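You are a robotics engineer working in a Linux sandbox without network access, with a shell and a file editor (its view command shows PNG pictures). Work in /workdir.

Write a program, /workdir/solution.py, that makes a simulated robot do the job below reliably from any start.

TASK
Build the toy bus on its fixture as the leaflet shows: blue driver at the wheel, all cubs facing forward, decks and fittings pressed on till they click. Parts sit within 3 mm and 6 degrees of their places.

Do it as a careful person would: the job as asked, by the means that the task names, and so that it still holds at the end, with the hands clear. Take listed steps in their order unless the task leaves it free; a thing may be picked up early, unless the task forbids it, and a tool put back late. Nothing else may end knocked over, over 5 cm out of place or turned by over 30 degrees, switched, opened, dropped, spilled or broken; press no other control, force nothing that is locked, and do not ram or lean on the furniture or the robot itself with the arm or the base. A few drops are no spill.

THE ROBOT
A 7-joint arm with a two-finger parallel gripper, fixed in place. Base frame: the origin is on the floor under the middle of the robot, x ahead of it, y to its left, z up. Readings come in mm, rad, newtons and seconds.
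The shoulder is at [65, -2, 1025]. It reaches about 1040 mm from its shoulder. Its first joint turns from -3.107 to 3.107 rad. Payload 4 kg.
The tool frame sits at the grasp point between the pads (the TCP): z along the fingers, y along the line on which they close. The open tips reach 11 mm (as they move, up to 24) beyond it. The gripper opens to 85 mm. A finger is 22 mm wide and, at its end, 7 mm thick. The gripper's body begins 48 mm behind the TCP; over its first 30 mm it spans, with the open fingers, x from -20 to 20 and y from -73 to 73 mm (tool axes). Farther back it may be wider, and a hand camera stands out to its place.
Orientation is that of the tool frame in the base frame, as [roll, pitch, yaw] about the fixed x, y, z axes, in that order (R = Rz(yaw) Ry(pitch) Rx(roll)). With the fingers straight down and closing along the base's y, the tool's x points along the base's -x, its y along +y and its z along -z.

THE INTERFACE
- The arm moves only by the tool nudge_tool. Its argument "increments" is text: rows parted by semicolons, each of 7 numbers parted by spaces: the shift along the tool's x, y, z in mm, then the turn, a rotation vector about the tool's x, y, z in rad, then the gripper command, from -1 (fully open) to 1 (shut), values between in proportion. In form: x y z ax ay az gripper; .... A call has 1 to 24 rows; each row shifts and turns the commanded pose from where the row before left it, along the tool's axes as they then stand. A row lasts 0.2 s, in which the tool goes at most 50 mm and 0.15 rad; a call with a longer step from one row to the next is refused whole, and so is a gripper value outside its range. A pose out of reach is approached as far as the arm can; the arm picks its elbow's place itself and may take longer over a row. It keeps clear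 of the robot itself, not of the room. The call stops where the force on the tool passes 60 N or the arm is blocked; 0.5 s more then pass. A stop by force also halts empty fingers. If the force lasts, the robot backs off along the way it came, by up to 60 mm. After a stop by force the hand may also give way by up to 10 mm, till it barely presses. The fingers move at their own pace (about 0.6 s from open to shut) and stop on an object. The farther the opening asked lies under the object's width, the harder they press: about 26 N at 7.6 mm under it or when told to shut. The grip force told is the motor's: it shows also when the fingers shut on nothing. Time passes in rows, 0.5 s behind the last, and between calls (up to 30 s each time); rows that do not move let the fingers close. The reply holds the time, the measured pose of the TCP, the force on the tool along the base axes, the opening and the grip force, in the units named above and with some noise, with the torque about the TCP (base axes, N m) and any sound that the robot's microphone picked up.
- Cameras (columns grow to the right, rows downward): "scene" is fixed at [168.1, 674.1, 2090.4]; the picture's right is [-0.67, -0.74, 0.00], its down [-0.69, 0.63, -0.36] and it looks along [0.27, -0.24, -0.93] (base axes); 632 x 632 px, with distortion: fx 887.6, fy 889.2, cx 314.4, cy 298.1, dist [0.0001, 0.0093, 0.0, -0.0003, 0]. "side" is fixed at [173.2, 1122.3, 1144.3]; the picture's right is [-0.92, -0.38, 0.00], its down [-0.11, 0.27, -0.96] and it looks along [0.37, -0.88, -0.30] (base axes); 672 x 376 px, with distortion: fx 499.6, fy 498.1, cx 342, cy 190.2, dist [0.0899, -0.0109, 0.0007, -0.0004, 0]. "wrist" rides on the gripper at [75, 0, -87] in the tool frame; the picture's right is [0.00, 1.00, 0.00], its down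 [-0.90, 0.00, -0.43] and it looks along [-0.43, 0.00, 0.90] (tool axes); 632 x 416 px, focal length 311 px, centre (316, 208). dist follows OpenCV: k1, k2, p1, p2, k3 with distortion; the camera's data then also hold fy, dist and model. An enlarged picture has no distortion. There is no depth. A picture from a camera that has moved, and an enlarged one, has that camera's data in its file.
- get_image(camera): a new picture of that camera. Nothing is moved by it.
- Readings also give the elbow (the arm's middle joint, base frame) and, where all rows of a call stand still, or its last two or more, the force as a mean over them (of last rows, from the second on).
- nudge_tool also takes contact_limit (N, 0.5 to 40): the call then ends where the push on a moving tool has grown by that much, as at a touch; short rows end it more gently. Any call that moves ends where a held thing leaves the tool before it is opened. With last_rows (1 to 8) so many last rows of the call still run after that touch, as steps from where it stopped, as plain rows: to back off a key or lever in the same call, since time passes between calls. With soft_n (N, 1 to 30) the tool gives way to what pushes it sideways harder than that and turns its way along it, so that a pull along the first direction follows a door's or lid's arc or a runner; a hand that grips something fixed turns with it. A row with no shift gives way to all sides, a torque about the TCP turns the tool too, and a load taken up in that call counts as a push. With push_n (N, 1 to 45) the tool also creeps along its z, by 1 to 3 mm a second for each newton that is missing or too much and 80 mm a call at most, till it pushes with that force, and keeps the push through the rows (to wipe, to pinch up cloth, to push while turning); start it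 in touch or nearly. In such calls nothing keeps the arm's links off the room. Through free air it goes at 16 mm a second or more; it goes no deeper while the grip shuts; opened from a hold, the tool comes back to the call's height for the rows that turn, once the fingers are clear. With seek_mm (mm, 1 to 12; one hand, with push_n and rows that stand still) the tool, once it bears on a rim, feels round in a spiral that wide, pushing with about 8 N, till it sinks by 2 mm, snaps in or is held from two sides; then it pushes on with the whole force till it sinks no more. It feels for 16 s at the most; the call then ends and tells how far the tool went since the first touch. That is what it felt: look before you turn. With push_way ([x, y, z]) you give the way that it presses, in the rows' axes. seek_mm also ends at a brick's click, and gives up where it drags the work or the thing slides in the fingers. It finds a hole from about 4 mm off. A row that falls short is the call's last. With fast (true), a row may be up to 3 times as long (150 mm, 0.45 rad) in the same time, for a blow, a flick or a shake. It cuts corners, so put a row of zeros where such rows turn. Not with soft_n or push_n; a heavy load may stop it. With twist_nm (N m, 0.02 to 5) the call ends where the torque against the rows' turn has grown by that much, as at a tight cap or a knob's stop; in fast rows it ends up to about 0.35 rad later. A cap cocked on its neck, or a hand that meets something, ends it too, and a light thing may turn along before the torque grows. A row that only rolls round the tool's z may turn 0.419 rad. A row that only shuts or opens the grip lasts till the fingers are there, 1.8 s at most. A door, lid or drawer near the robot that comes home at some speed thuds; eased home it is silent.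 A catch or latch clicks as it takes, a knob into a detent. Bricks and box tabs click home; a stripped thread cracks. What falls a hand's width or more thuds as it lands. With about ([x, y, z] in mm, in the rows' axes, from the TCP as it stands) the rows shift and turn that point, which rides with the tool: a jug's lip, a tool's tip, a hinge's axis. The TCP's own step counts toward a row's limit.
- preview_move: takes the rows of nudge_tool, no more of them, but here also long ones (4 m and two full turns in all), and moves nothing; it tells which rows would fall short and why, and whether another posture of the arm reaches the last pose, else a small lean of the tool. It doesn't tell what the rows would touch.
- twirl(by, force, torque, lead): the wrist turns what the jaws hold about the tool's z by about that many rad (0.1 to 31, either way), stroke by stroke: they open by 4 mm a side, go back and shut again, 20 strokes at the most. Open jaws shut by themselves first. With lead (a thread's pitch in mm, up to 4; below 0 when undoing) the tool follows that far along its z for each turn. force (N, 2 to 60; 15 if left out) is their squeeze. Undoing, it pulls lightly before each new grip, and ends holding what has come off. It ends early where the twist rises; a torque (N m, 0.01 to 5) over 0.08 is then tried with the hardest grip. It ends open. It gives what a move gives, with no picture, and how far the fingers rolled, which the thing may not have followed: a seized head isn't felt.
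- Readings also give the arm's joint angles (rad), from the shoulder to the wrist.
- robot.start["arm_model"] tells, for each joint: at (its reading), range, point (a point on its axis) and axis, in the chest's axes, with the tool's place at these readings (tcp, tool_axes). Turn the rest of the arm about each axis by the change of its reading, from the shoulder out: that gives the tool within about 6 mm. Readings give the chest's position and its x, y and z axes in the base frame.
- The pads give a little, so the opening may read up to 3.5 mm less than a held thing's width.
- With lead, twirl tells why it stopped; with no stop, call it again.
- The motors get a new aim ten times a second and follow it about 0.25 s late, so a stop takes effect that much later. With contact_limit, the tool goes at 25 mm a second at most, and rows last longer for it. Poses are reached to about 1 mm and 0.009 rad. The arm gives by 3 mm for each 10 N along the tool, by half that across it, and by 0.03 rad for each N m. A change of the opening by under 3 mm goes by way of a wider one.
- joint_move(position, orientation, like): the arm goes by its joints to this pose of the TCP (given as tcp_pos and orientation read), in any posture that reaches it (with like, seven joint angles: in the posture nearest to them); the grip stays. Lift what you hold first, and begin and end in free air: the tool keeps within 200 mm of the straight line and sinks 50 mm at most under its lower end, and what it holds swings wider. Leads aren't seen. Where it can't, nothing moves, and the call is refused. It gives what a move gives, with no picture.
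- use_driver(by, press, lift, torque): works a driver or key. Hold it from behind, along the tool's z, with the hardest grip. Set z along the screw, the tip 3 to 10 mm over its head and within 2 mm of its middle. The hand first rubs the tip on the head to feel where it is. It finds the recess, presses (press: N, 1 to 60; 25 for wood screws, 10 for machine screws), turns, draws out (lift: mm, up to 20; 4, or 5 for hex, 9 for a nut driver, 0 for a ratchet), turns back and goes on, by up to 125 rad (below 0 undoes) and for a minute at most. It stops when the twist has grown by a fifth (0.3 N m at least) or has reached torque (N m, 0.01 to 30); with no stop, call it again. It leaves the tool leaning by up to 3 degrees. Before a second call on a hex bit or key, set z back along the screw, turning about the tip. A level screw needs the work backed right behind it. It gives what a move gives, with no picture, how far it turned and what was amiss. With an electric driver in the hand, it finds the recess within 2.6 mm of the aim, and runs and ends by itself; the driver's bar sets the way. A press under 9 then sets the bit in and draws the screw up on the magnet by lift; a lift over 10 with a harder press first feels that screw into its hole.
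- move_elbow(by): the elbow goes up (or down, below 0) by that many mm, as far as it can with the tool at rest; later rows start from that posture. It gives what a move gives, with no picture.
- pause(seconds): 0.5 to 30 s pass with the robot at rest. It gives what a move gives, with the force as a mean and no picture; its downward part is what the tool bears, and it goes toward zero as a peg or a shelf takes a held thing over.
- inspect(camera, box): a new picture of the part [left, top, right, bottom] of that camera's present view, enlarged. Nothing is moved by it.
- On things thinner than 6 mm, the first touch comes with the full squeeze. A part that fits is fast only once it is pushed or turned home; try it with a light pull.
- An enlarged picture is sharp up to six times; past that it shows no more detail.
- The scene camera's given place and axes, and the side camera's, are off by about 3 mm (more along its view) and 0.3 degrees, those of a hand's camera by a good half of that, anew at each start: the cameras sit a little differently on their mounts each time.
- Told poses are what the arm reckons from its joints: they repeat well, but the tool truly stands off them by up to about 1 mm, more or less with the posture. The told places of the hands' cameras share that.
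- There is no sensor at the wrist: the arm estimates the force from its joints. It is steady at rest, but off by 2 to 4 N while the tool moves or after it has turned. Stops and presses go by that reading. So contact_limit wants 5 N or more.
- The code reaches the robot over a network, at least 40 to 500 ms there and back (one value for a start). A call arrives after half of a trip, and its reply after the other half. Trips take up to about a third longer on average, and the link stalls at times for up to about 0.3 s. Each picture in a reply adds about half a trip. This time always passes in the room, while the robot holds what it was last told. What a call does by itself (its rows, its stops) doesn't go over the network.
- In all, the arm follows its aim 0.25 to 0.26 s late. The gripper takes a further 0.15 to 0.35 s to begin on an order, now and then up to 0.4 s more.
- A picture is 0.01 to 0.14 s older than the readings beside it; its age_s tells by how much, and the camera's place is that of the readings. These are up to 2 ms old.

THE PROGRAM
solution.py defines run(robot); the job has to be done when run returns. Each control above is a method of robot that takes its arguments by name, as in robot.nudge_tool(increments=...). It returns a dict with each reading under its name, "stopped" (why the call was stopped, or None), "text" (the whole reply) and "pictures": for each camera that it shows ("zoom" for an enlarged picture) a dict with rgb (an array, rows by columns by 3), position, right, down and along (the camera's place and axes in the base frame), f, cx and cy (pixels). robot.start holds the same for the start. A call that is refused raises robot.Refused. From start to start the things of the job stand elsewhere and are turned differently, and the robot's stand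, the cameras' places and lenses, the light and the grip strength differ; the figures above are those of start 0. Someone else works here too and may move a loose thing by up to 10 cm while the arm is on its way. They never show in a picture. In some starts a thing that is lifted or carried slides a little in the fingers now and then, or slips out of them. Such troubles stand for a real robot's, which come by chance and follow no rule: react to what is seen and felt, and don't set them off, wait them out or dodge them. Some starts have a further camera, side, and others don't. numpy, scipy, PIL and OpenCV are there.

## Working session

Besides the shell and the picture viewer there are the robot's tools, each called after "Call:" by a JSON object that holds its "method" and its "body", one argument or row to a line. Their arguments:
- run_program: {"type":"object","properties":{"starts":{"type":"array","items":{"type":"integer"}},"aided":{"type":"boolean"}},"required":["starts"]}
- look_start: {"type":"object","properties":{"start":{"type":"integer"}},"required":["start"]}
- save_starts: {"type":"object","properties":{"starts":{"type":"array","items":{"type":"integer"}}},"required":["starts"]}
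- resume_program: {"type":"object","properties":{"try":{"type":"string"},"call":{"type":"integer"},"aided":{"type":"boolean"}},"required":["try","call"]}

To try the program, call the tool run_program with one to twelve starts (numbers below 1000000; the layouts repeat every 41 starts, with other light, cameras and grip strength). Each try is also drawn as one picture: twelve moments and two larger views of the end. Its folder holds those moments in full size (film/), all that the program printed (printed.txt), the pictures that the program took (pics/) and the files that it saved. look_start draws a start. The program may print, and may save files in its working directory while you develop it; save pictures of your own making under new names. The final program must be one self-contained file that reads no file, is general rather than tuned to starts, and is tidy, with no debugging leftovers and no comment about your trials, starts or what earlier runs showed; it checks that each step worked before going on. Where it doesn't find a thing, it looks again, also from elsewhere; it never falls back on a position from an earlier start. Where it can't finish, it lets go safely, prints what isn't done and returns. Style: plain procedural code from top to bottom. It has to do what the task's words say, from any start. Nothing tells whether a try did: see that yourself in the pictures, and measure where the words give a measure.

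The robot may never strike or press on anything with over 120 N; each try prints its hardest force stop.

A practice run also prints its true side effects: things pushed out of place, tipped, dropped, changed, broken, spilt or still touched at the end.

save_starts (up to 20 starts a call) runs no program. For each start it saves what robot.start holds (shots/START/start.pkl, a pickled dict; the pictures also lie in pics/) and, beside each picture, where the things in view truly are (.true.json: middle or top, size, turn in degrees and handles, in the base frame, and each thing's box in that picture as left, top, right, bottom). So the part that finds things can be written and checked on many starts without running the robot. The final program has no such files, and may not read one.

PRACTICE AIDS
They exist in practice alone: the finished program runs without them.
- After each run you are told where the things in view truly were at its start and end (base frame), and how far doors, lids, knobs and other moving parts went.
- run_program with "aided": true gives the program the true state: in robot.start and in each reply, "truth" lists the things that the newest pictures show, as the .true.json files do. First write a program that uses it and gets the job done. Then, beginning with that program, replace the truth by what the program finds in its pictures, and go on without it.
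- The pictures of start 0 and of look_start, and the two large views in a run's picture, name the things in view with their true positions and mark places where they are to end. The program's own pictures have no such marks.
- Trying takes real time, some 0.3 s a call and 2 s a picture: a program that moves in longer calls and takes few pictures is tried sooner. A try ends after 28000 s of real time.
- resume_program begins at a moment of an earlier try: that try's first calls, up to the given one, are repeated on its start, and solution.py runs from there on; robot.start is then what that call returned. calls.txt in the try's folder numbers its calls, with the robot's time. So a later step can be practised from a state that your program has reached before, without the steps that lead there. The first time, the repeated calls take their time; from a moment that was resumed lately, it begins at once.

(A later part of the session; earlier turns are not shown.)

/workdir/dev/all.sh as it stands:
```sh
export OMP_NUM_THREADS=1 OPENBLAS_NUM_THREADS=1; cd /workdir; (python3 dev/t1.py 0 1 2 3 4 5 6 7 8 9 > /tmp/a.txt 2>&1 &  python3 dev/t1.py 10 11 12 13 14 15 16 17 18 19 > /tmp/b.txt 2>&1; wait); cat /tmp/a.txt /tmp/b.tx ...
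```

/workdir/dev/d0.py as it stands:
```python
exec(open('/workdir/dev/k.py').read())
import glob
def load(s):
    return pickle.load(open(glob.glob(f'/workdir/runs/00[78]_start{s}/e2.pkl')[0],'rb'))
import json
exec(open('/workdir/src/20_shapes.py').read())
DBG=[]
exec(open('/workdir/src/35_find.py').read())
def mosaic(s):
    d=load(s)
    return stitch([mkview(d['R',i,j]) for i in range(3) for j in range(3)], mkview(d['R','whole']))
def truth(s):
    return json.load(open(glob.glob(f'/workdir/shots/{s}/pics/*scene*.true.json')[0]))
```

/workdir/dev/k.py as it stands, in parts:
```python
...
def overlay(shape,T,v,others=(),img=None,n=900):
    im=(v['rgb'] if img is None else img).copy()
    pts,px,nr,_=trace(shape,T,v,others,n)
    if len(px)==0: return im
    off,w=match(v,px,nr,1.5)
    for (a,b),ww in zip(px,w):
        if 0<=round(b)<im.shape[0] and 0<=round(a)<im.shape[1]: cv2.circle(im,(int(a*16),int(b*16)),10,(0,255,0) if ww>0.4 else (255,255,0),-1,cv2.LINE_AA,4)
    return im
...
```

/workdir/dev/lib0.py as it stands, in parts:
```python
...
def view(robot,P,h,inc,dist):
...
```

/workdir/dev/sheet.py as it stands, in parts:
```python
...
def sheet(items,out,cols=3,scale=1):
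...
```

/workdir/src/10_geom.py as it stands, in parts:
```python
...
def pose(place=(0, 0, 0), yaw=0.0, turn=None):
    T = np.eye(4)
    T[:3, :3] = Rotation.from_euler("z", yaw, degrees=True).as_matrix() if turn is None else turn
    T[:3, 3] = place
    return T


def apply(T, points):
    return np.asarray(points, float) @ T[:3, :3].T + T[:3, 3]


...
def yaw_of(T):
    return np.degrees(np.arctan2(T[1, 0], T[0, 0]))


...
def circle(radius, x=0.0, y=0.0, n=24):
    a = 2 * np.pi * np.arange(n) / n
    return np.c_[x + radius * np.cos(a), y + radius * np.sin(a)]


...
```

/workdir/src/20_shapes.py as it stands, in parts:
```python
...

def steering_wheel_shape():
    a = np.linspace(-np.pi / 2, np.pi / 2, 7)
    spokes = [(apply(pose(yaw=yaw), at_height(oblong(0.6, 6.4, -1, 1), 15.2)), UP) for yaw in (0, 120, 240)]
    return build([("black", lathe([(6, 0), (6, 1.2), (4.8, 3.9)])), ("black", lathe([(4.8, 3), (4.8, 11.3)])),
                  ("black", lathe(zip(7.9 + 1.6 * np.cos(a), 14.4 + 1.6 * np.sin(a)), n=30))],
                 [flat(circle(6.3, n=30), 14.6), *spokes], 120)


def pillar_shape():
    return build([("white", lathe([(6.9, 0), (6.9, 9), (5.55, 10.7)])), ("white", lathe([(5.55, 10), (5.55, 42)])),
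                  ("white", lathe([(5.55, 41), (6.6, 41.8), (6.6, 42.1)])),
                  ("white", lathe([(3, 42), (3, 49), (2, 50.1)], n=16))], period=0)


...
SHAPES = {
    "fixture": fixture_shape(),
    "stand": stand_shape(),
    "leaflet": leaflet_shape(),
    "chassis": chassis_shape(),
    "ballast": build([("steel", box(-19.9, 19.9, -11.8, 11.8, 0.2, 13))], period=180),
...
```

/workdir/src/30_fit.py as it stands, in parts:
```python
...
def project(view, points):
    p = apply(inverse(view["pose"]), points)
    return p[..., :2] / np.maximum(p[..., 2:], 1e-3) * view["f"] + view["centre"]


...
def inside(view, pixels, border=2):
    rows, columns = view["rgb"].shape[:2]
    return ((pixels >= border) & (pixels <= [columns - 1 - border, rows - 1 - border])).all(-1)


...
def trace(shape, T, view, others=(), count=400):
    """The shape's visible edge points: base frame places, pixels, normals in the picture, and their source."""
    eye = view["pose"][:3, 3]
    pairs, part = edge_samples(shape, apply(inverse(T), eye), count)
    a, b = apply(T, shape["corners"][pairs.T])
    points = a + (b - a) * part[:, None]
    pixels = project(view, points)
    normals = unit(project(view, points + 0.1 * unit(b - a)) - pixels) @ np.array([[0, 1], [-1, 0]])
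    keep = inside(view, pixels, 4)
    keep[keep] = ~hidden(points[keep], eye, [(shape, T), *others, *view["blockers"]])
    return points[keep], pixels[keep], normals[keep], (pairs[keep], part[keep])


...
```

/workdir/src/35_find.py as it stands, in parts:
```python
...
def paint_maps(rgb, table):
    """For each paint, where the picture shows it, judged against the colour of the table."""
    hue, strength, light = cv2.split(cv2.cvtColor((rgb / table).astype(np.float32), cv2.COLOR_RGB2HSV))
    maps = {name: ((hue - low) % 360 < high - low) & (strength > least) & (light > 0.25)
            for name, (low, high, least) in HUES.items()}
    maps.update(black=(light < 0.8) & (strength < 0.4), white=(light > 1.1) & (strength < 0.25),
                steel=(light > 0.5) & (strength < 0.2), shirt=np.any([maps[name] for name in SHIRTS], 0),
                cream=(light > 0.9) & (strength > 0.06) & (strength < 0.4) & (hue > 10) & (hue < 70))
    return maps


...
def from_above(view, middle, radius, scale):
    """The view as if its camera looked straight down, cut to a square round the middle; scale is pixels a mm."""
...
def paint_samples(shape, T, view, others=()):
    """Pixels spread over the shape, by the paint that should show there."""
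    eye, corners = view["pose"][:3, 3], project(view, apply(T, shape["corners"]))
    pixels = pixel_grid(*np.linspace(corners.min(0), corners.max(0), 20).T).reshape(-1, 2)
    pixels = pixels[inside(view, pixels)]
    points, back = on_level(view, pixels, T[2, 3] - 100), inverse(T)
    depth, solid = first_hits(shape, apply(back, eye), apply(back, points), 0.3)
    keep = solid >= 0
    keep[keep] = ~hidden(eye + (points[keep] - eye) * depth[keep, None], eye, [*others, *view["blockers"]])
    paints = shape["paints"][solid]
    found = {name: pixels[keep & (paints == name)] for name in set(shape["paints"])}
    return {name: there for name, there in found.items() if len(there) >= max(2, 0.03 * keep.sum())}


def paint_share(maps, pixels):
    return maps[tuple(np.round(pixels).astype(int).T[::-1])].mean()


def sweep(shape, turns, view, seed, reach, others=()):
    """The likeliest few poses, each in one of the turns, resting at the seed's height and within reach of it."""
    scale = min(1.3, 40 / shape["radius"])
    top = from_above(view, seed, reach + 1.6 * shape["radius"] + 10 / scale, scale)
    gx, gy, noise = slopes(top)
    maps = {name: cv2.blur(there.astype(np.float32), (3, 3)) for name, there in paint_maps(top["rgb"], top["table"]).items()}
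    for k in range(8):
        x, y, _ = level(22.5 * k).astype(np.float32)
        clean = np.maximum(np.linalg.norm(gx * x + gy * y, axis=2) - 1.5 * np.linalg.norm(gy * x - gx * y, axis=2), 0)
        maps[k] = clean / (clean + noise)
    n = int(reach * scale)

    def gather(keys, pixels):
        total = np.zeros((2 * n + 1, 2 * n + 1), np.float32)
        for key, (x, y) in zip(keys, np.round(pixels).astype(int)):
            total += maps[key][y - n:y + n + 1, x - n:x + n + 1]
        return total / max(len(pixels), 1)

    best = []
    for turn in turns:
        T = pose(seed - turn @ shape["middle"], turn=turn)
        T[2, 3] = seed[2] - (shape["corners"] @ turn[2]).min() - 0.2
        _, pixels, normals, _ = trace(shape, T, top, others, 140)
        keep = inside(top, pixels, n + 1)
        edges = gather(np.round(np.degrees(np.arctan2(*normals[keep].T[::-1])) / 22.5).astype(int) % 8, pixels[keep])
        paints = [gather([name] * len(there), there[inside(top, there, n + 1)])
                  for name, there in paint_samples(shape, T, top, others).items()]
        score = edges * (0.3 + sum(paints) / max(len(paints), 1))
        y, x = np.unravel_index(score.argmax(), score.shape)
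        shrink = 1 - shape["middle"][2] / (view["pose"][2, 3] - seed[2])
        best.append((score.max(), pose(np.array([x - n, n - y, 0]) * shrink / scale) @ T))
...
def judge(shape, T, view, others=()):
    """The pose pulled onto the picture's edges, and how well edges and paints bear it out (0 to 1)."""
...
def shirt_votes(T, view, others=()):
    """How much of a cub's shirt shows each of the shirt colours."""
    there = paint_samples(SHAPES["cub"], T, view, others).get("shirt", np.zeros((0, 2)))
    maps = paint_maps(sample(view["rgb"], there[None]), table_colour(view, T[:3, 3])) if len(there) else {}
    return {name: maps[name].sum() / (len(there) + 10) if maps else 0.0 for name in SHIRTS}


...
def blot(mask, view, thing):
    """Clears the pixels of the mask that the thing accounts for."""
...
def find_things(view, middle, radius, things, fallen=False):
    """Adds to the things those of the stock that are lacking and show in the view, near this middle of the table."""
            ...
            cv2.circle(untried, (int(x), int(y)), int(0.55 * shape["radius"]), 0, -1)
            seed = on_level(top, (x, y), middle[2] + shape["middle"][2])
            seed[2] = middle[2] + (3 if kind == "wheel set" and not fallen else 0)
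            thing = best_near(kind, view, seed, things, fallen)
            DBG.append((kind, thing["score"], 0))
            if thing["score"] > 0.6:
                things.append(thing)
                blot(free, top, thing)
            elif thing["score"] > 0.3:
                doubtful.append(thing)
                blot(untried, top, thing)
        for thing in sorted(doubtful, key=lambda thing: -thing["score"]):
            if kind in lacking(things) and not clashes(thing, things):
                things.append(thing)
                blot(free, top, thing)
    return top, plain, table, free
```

View /workdir/dev/m1.png

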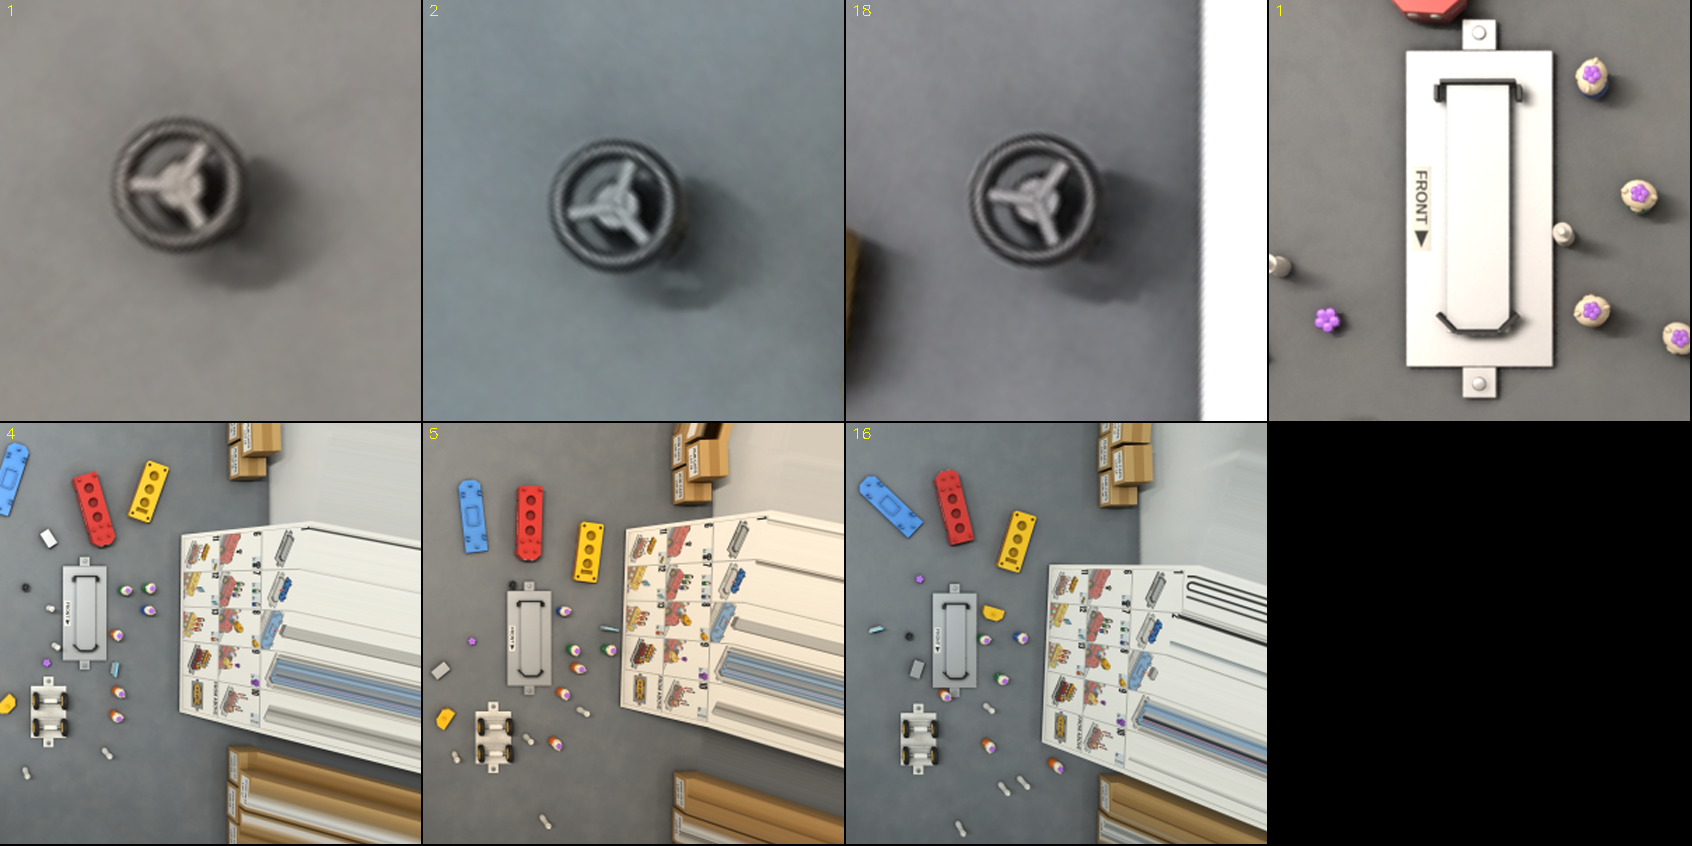

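```bash
cd /workdir && python3 - <<'EOF'
s=open('src/35_find.py').read()
s=s.replace('scale = min(1.3, 40 / shape["radius"])','scale = min(2.4, 40 / shape["radius"])')
s=s.replace('maps[k] = clean / (clean + noise)','maps[k] = clean / (clean + noise) * top["seen"]')
s=s.replace('cv2.blur(there.astype(np.float32), (3, 3))','cv2.blur(there * top["seen"].astype(np.float32), (3, 3))')
s=s.replace('steel=(light > 0.5) & (strength < 0.2)','grey=strength < 0.25')
s=s.replace('''            elif thing["score"] > 0.3:
                doubtful.append(thing)
                blot(untried, top, thing)
''','''            elif thing["score"] > 0.3:
                doubtful.append(thing)
                cv2.circle(untried, np.int32(project(top, apply(thing["T"], shape["middle"]))), int(shape["radius"]), 0, -1)
''')
open('src/35_find.py','w').write(s)
s=open('src/20_shapes.py').read()
s=s.replace('"steel"','"grey"')
a=s.index('def steering_wheel_shape'); b=s.index('def pillar_shape')
s=s[:a]+s[a:b].replace('"black"','"grey"')+s[b:]
open('src/20_shapes.py','w').write(s)
s=open('src/30_fit.py').read()
s=s.replace('''    keep = inside(view, pixels, 4)
''','''    keep = inside(view, pixels, 4)
    if "seen" in view:
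        keep[keep] = view["seen"][tuple(pixels[keep].astype(int).T[::-1])]
''')
open('src/30_fit.py','w').write(s)
s=open('src/35_find.py').read()
s=s.replace('_, pixels, normals, _ = trace(shape, T, top, others, 140)','_, pixels, normals, _ = trace(shape, T, dict(top, seen=everywhere), others, 140)')
s=s.replace('    n = int(reach * scale)\n','    n, everywhere = int(reach * scale), np.ones_like(top["seen"])\n')
open('src/35_find.py','w').write(s)
EOF
cat > dev/t.py <<'EOF'
exec(open('/workdir/dev/d0.py').read())
v=mosaic(1); sh=SHAPES['fixture']; it=[]
for yaw in (-90,90):
    T,sc=judge(sh,pose((513.2,241,740),yaw),v); print(T[:3,3],yaw_of(T),sc)
    top=from_above(v,T[:3,3],150,2); maps=paint_maps(top['rgb'],top['table'])
    print({n:(len(p),paint_share(maps[n],p)) for n,p in paint_samples(sh,T,top).items()})
    it.append((yaw,overlay(sh,T,top)))
sheet(it,'dev/m1.png',2,1.3)
EOF
python3 dev/t.py
```

```text
[513.23 240.96 740.  ] -89.97624815059393 0.5541603084848287
{np.str_('grey'): (286, np.float64(1.0)), np.str_('black'): (10, np.float64(0.3))}
[513.22 241.01 740.  ] 90.03278405191892 0.5967573599166555
{np.str_('grey'): (290, np.float64(1.0))}
```

View /workdir/dev/m1.png

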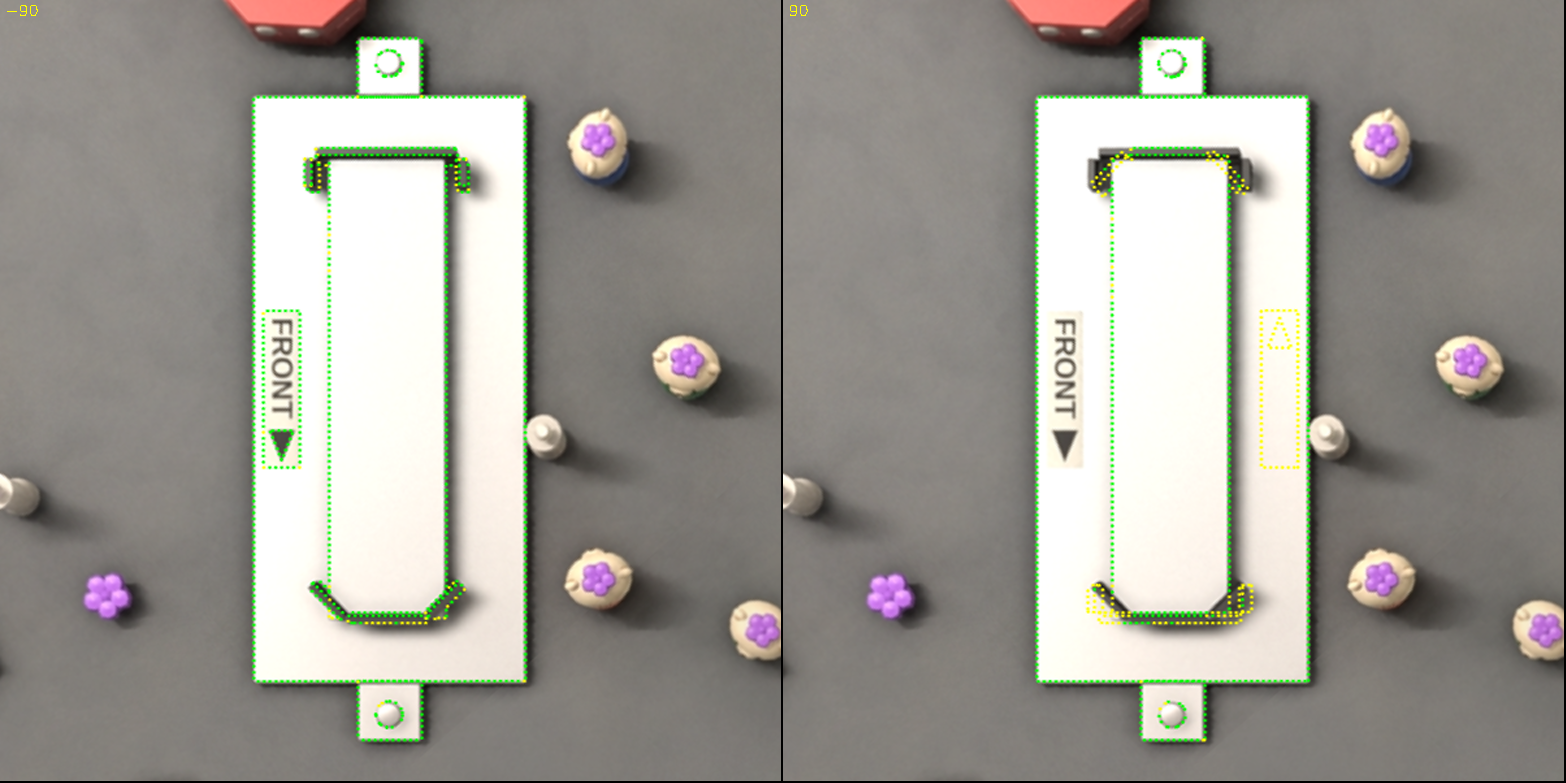

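```bash
cd /workdir && sed -i 's/max(2, 0.03 \* keep.sum())/max(2, 0.07 * keep.sum())/' src/35_find.py && bash dev/all.sh | grep -v "^leafl" | cut -c1-200; grep -h "^leafl" /tmp/a.txt /tmp/b.txt | sed 's/chass.*fixtu/ fixtu/; s/stand.*steer/steer/; s/pilla.*//'
```

```text
== 0 9.5s 23
  offset [38 2.01] fixture [([549.69, 239.84]), -90)] leaflet [([778.38, 243.36]), -1)] {}
== 1 11.9s 23
  offset [13.35  0.7 ] fixture [([499.87, 240.29]), -90)] leaflet [([720.59, 237.5 ]), 4)] {}
== 2 12.6s 23
  offset [ 0.2  -1.13] fixture [([550.18, 139.35]), -90)] leaflet [([773.31,  83.96]), -2)] {}
== 3 10.0s 23
  offset [-5.63 -6.96] fixture [([549.84, 189.91]), -90)] leaflet [([771.88, 195.8 ]), -2)] {}
== 4 7.9s 23
  offset [-1.27  8.61] fixture [([600.04, 289.93]), -90)] leaflet [([826.25, 265.84]), -1)] {}
== 5 10.1s 23
  offset [ 39 -1.01] fixture [([649.53, 240.42]), -90)] leaflet [([871.54, 289.13]), -2)] {}
== 6 16.9s 23
  offset [-13.12  -4.4 ] fixture [([599.56, 239.87]), -90)] leaflet [([817.12, 205.18]), 0)] {}
== 7 13.4s 23
  offset [-5.32 -0.62] fixture [([449.55, 139.2 ]), -90)] leaflet [([629.57,  59.57]), -2)] {}
== 8 15.6s 23
  offset [-7.05 -3.16] fixture [([549.69, 239.59]), -90)] leaflet [([770.67, 181.54]), 2)] {}
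== 9 9.9s 23
  offset [-7.58  3.57] fixture [([500.14, 339.85]), -90)] leaflet [([711.48, 431.23]), -2)] {}
== 10 12.1s 23
  offset [1.8  1.25] fixture [([449.92, 190.33]), -90)] leaflet [([659.72, 241.35]), -2)] {}
== 11 12.3s 23
  offset [-1.42  5.36] fixture [([600.2 , 189.63]), -90)] leaflet [([816.74, 174.42]), 3)] {}
== 12 8.6s 23
  offset [-4.58 -3.  ] fixture [([599.39, 290.08]), -90)] leaflet [([807.7 , 292.81]), 2)] {}
== 13 8.9s 23
  offset [-2.   -3.38] fixture [([549.65, 339.72]), -90)] leaflet [([758.97, 333.18]), 1)] {}
== 14 14.1s 23
  offset [5.52 0.56] fixture [([649.92, 190.04]), -90)] leaflet [([861.45, 184.66]), -1)] {}
== 15 9.5s 23
  offset [3.11 2.57] fixture [([549.56, 290.15]), -90)] leaflet [([758.28, 327.45]), -3)] {}
== 16 11.1s 23
  offset [ 5.94 -5.65] fixture [([649.92, 240.23]), -90)] leaflet [([864.5 , 210.36]), -2)] {}
== 17 10.0s 23
  offset [-2.34 -0.28] fixture [([599.52, 139.92]), -90)] leaflet [([820.05, 119.77]), 1)] {}
== 18 12.2s 23
  offset [1.98 3.2 ] fixture [([550.28, 189.09]), -90)] leaflet [([757.08, 167.29]), -2)] {}
== 19 12.5s 23
  offset [ 32 -2.92] fixture [([499.44, 139.66]), -90)] leaflet [([706.68, 162.33]), 0)] {}
  OFF orange passenger cub [ 62 -0.29] 150 
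leafl 0.63   fixtu 0.66  steer 0.81  
leafl 0.60   fixtu 0.73  steer 0.63  
leafl 0.73   fixtu 0.63  steer 0.68  
leafl 0.83   fixtu 0.63  steer 0.81  
leafl 0.84   fixtu 0.71  steer 0.83  
leafl 0.75   fixtu 0.70  steer 0.81  
leafl 0.47 0.45 0.20   fixtu 0.76  steer 0.79  
leafl 0.61   fixtu 0.58 0.10 0.16  steer 0.93  
leafl 0.56 0.30 0.11   fixtu 0.62  steer 0.84  
leafl 0.65   fixtu 0.72  steer 0.84  
leafl 0.65   fixtu 0.73  steer 0.81  
leafl 0.65   fixtu 0.74  steer 0.80  
leafl 0.66   fixtu 0.70  steer 0.89  
leafl 0.69   fixtu 0.69  steer 0.86  
leafl 0.70   fixtu 0.71  steer 0.85  
leafl 0.65   fixtu 0.68  steer 0.85  
leafl 0.71   fixtu 0.66  steer 0.81  
leafl 0.73   fixtu 0.72  steer 0.86  
leafl 0.77   fixtu 0.59 0.17 0.14  steer 0.69  
leafl 0.68   fixtu 0.64  steer 0.87  
```

```bash
cd /workdir && cat > dev/t.py <<'EOF'
exec(open('/workdir/dev/d0.py').read())
W={}
for s in range(20):
    v=mosaic(s); things=[]
    top,plain,table,free=find_things(v,np.array([600,200,740.]),650,things)
    W[s]=dict(things=things,top={k:top[k] for k in ('pose','f','centre')},table=np.packbits(table),shape=table.shape,votes=[shirt_votes(t['T'],v) if t['kind']=='cub' else None for t in things])
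pickle.dump(W,open('dev/worlds.pkl','wb'))
EOF
OMP_NUM_THREADS=1 python3 dev/t.py > /tmp/w.txt 2>&1 &
cd /workdir; cat > dev/t2.py <<'EOF'
exec(open('/workdir/dev/d0.py').read())
e=pickle.load(open('runs/006_start10/e1.pkl','rb')); print(list(e)); k=('f',0); print(type(e[k]), e[k].keys() if isinstance(e[k],dict) else '')
sheet([(k,e[k]['rgb']) for k in e if k[0]=='f']+[(k,e[k]['rgb']) for k in e if k[0]=='h1'][:5],'dev/m1.png',3,1)
EOF
python3 dev/t2.py; cat dev/e1.py | head -30
```

```text
[('g', np.float64(180.00000000000003), 85), ('f', 85), ('g', np.float64(180.00000000000003), 55), ('f', 55), ('g', np.float64(180.00000000000003), 25), ('f', 25), ('g', np.float64(180.00000000000003), 0), ('f', 0), ('g', np.float64(-90.0), 85), ('g', np.float64(-90.0), 55), ('g', np.float64(-90.0), 25), ('g', np.float64(-90.0), 0), ('h0', 'bonnet'), ('h1', 'bonnet'), ('u', 'bonnet'), ('h2', 'bonnet'), ('h0', 'pillar'), ('h1', 'pillar'), ('u', 'pillar'), ('h2', 'pillar'), ('h0', 'steering wheel'), ('h1', 'steering wheel'), ('u', 'steering wheel'), ('h2', 'steering wheel'), ('h0', 'flower'), ('h1', 'flower'), ('u', 'flower'), ('h2', 'flower'), ('h0', 'lower deck'), ('h1', 'lower deck'), ('u', 'lower deck'), ('h2', 'lower deck'), ('h0', 'upper deck'), ('h1', 'upper deck'), ('u', 'upper deck'), ('h2', 'upper deck'), ('h0', 'blue cub'), ('h1', 'blue cub'), ('h2', 'blue cub')]
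<class 'dict'> dict_keys(['rgb', 'told', 'pose', 'f', 'centre', 'blockers', 'tool', 'w'])
import pickle
np.set_printoptions(precision=2,suppress=True,linewidth=160)
def run(robot):
    begin(robot); out={}
    STATE['mount']=twist(np.array([-1.182,-1.238,2.383,0.037,-0.277,-0.055]))
    def err(G,tag=''):
        T=STATE['tool']; print(tag,T[:3,3]-G[:3,3],Rotation.from_matrix(T[:3,:3]@G[:3,:3].T).as_rotvec(degrees=True),STATE['reply']['force'],STATE['reply']['stopped'])
    G=aim((450,190,900),90); move(G); err(G,'arrive')
    for i in range(2): send([np.zeros(6)]*2); err(G,'hold')
    for i in range(3): move(G); err(G,'fix')
    for z in (880,870,860,850):
        G=aim((450,190,z),90); move(G,stride=5); err(G,'down')
    for d in [(0.5,0),(1,0),(0.5,0),(0,0),(0,.5),(0,1),(0,.5),(0,0)]:
        G=aim((450+d[0],190+d[1],850),90); move(G); err(G,'step%s'%(d,))
    side=make_view(robot.start['pictures']['side']); c=side['pose'][:3,3]; print('side',c,side['pose'][:3,2])
    P=np.array([330,420,930.]); h=bearing(c-P)
    for hh in (h+180,h-90):
      move(aim(P,hh))
      for w in (85,55,25,0):
        set_grip(w); v=enlarge('side',side,np.array([P+[0,0,130],P-[0,0,30]]),5,np.eye(4)); v['tool']=STATE['tool']; v['w']=STATE['width']; out['g',hh-h,w]=v
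        if hh==h+180:
            v=hand_view(apply(STATE['tool'],[[0,-w/2-10,20],[0,w/2+10,-20]]),12); v['w']=STATE['width']; out['f',w]=v
    move(aim((400,300,850),0),aim((370,310,770),0))
    r=move(aim((370,310,755),0),stride=1,contact_limit=6); print(r['text']); print(robot.pause(seconds=0.5)['text'])
    move(aim((370,310,850),0))
    for n,xy,yaw,w,tip in [('bonnet',(305.2,58.8),79.9,48,6),('pillar',(374.5,152.9),90,12,33),('steering wheel',(333.1,234.1),90,19,9.5),('flower',(401.2,69.1),100,19,8),('lower deck',(444,413.5),85.7,52,12),('upper deck',(559,368),54,52,4),('blue cub',(526.4,233.2),-33.2,25,16)]:
        G=aim((*xy,740.7+tip+tip_reach(w)),yaw); U=pose((0,0,130))@G
        set_grip(w+14); move(U); move(pose((0,0,30))@G); move(G,stride=10); move(G)
        r=set_grip(0); print(n,r['gripper_width'],r['gripper_force'],r['force'])
        sh=SHAPES[n]; T=pose((*xy,740.7),yaw)
```

View /workdir/dev/m1.png

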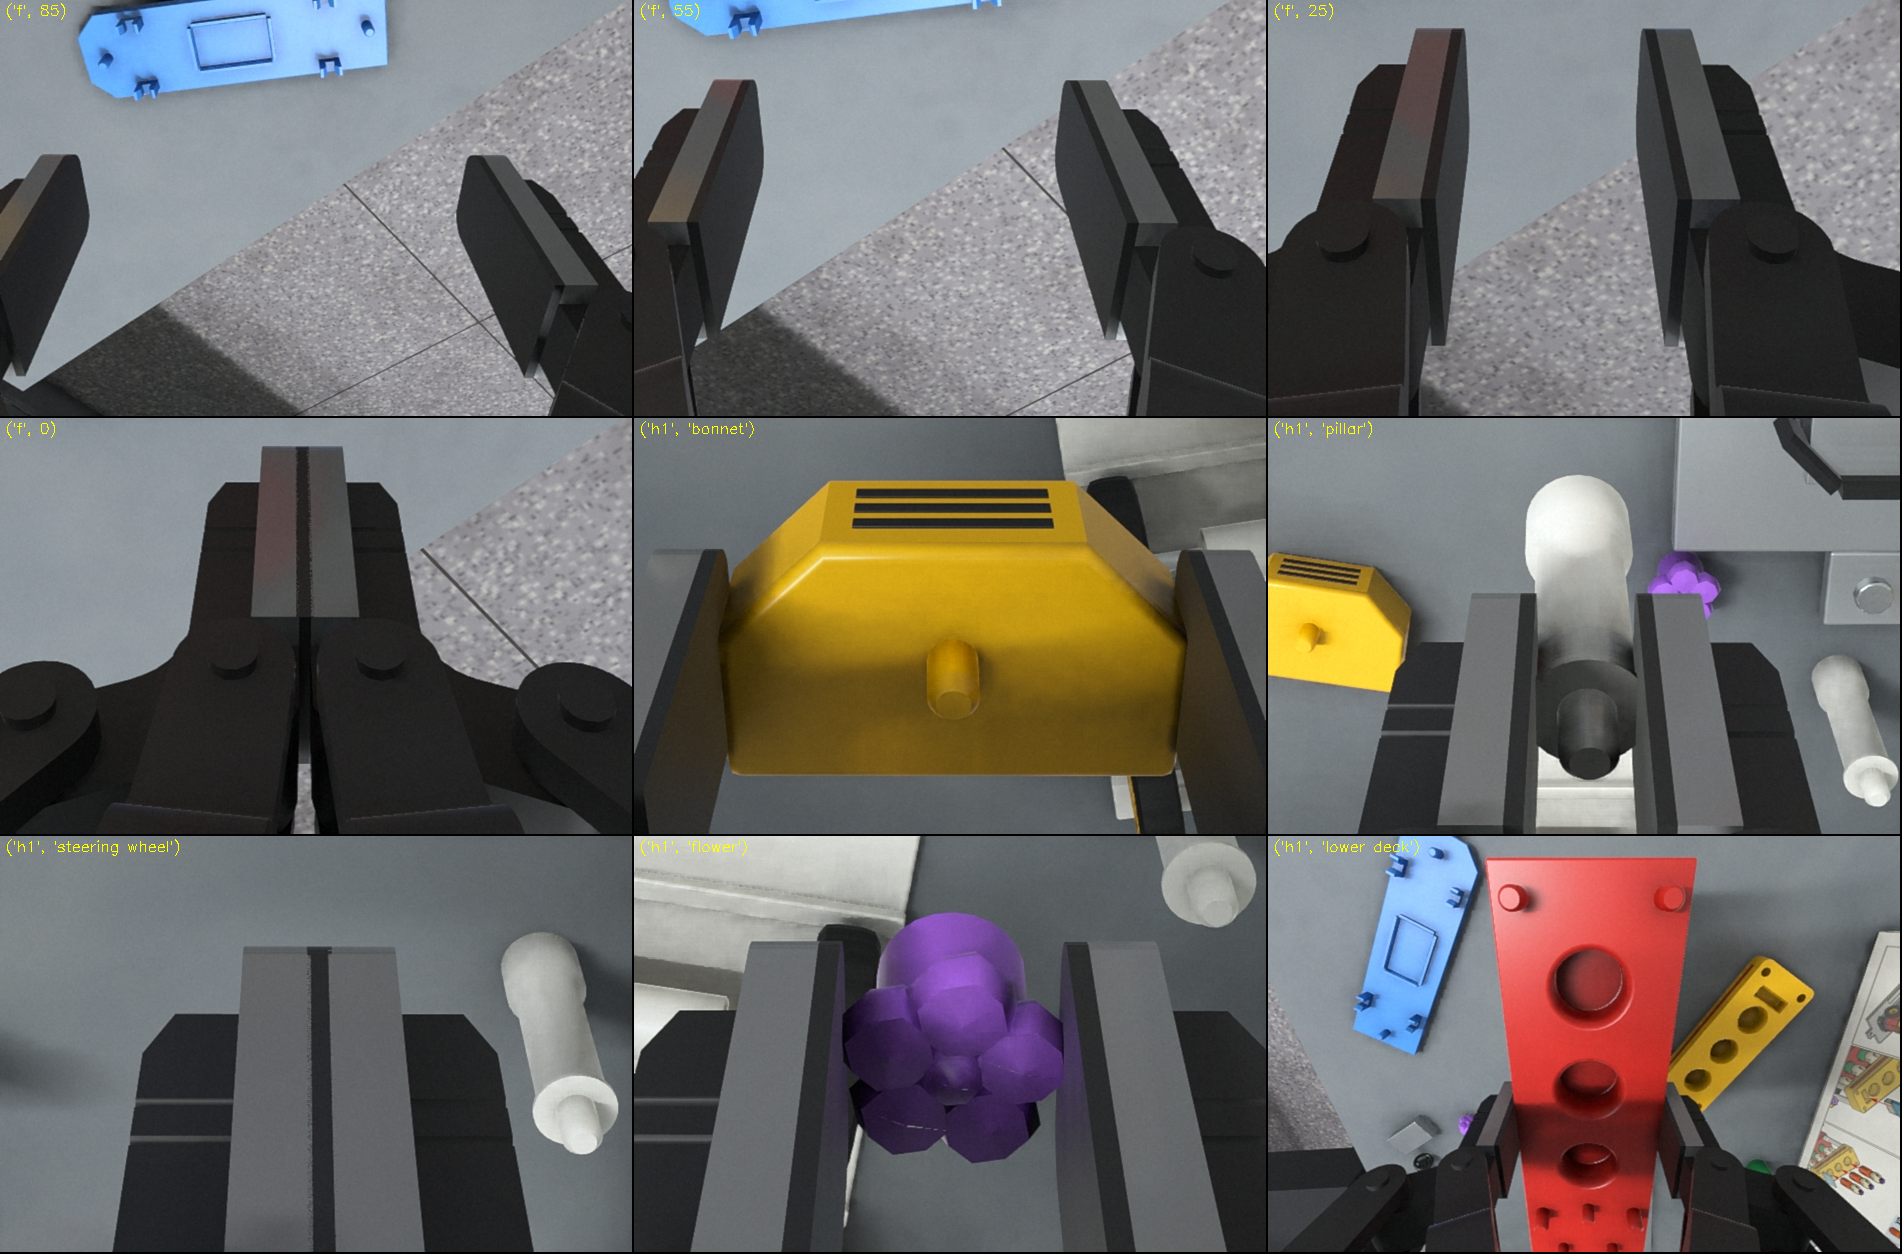

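```bash
cd /workdir; cat /tmp/w.txt | tail -5; ls dev src; wc -l src/*; cat src/00_head.py src/10_geom.py
```

```text
dev:
all.sh
cam.py
d0.py
e1.py
e2.py
f1.py
f2.py
f3.py
fit1.pkl
fit2.pkl
fit3.pkl
geo10.pkl
k.py
lib0.py
m1.png
m2.png
mk.sh
models.py
mont.py
rect.py
sheet.py
t.py
t1.py
t10.png
t19.png
t2.py
worlds.pkl

src:
00_head.py
10_geom.py
20_shapes.py
30_fit.py
35_find.py
40_arm.py
   13 src/00_head.py
  162 src/10_geom.py
  155 src/20_shapes.py
  149 src/30_fit.py
  265 src/35_find.py
  124 src/40_arm.py
  868 total
"""Builds the toy bus on its fixture, in the order of the leaflet.

Every part is known by its shape. The scene camera finds the parts, the hand camera measures them by
fitting their edges, and each is gripped, checked in the fingers, set in, pressed home and checked again.
Lengths are in mm and angles in degrees; a pose is a 4 x 4 matrix in the base frame.
"""
import cv2
import numpy as np
from scipy.ndimage import binary_fill_holes, distance_transform_edt, median_filter
from scipy.spatial import ConvexHull
from scipy.spatial.transform import Rotation


# ---------------------------------------------------------------- geometry

def unit(v):
    v = np.asarray(v, float)
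    return v / np.maximum(np.linalg.norm(v, axis=-1, keepdims=True), 1e-12)


def wrap(angle, period=360.0):
    return (angle + period / 2) % period - period / 2


def level(angle):
    """The level unit vector with this heading in degrees."""
    return np.array([np.cos(np.radians(angle)), np.sin(np.radians(angle)), 0.0])


def pose(place=(0, 0, 0), yaw=0.0, turn=None):
    T = np.eye(4)
    T[:3, :3] = Rotation.from_euler("z", yaw, degrees=True).as_matrix() if turn is None else turn
    T[:3, 3] = place
    return T


def apply(T, points):
    return np.asarray(points, float) @ T[:3, :3].T + T[:3, 3]


def inverse(T):
    return pose(-T[:3, :3].T @ T[:3, 3], turn=T[:3, :3].T)


def twist(step):
    """The pose for a shift (mm) and a rotation vector (degrees)."""
    return pose(step[:3], turn=Rotation.from_rotvec(step[3:], degrees=True).as_matrix())


def untwist(T):
    return np.r_[T[:3, 3], Rotation.from_matrix(T[:3, :3]).as_rotvec(degrees=True)]


def yaw_of(T):
    return np.degrees(np.arctan2(T[1, 0], T[0, 0]))


def lean_of(T):
    return np.degrees(np.arccos(np.clip(T[2, 2], -1, 1)))


def circle(radius, x=0.0, y=0.0, n=24):
    a = 2 * np.pi * np.arange(n) / n
    return np.c_[x + radius * np.cos(a), y + radius * np.sin(a)]


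def oblong(x0, x1, y0, y1):
    return np.array([[x0, y0], [x1, y0], [x1, y1], [x0, y1]], float)


def at_height(outline, z):
    return np.c_[outline, np.full(len(outline), float(z))]


def prism(outline, z0, z1):
    return np.vstack([at_height(outline, z0), at_height(outline, z1)])


def box(x0, x1, y0, y1, z0, z1):
    return prism(oblong(x0, x1, y0, y1), z0, z1)


def lathe(profile, x=0.0, y=0.0, n=24):
    """Points of a turned solid; the profile lists (radius, height)."""
    return np.vstack([at_height(circle(r, x, y, n), z) for r, z in profile])


def ball(middle, radii, n=16):
    a = np.linspace(-1.45, 1.45, n // 2 + 1)
    return lathe(zip(np.cos(a), np.sin(a)), n=n) * radii + middle


def skin(faces, pitch):
    """Points about a pitch apart all over these triangles."""
    points = []
    for a, b, c in faces:
        n = int(max(np.linalg.norm(b - a), np.linalg.norm(c - a), np.linalg.norm(c - b)) / pitch) + 1
        i, j = np.triu_indices(n + 1)
        points.append(a + np.outer(i / n, b - a) + np.outer(1 - j / n, c - a))
    points = np.vstack(points)
    return points[np.unique(np.round(points / pitch), axis=0, return_index=True)[1]]


def build(solids, marks=(), period=360):
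    """A shape from convex solids (paint, points) and closed lines drawn on them (points, outward normal).

    The period is the turn after which it looks the same, 0 for a round thing.
    """
    corners, edges, sides, planes, paints, faces = [], [], [], [], [], []
    count = 0
    for paint, points in solids:
        hull = ConvexHull(points)
        normals = hull.equations[:, :3]
        for i, (face, neighbours) in enumerate(zip(hull.simplices, hull.neighbors)):
            for k, j in enumerate(neighbours):
                if j > i and normals[i] @ normals[j] < 0.9999:
                    edges.append(np.delete(face, k) + count)
                    sides.append([normals[i], normals[j]])
        planes.append(np.unique(hull.equations.round(5), axis=0))
        paints.append(paint)
        faces += list(points[hull.simplices])
        corners.append(points)
        count += len(points)
    sharp = [a @ b < 0.6 for a, b in sides]
    for points, normal in marks:
        n = len(points)
        edges += [[count + i, count + (i + 1) % n] for i in range(n)]
        sides += [[unit(normal)] * 2] * n
        sharp += [True] * n
        corners.append(points)
        count += n
    corners = np.vstack(corners)
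    low, high = corners.min(0), corners.max(0)
    radius = np.linalg.norm(high - low) / 2
    return dict(corners=corners, edges=np.array(edges), sides=np.array(sides), sharp=np.array(sharp),
                planes=planes, paints=np.array(paints), solids=[points for _, points in solids],
                middle=(low + high) / 2, radius=radius, period=period, skin=skin(faces, max(1.5, radius / 40)))


def first_hits(shape, eye, points, margin=0.0):
    """Where the rays from the eye through the points enter the shape (1 is at the point), and which solid."""
    rays = (points - eye).astype(np.float32)
    nearest, solid = np.full(len(points), np.inf), np.full(len(points), -1)
    for k, planes in enumerate(shape["planes"]):
        rate = rays @ planes[:, :3].T.astype(np.float32)
        rate[np.abs(rate) < 1e-6] = 1e-6
        t = -(planes[:, :3] @ eye + planes[:, 3] + margin).astype(np.float32) / rate
        enter = np.where(rate < 0, t, 0).max(1)
        hit = (enter < np.where(rate > 0, t, np.inf).min(1)) & (enter < nearest)
        nearest[hit], solid[hit] = enter[hit], k
    return nearest, solid


def hidden(points, eye, things):
    """Which points lie behind any of the things, given as (shape, pose)."""
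    behind = np.zeros(len(points), bool)
    for shape, T in things:
        back = inverse(T)
        behind |= first_hits(shape, apply(back, eye), apply(back, points), 0.12)[0] < 1
    return behind


def edge_samples(shape, eye, count):
    """Corner pairs and fractions of points spread evenly over the edges that face the eye."""
    a, b = shape["corners"][shape["edges"].T]
    sight = unit(eye - a)
    facing = np.einsum("ijk,ik->ij", shape["sides"], sight)
    shown = ((facing[:, 0] > 0) != (facing[:, 1] > 0)) | (shape["sharp"] & (facing.min(1) > 0.12))
    length = np.linalg.norm(np.cross(b - a, sight), axis=1) * shown
    total = np.cumsum(length)
    along = (np.arange(count) + 0.5) * total[-1] / count
    which = np.searchsorted(total, along)
    return shape["edges"][which], 1 - (total[which] - along) / length[which]
```

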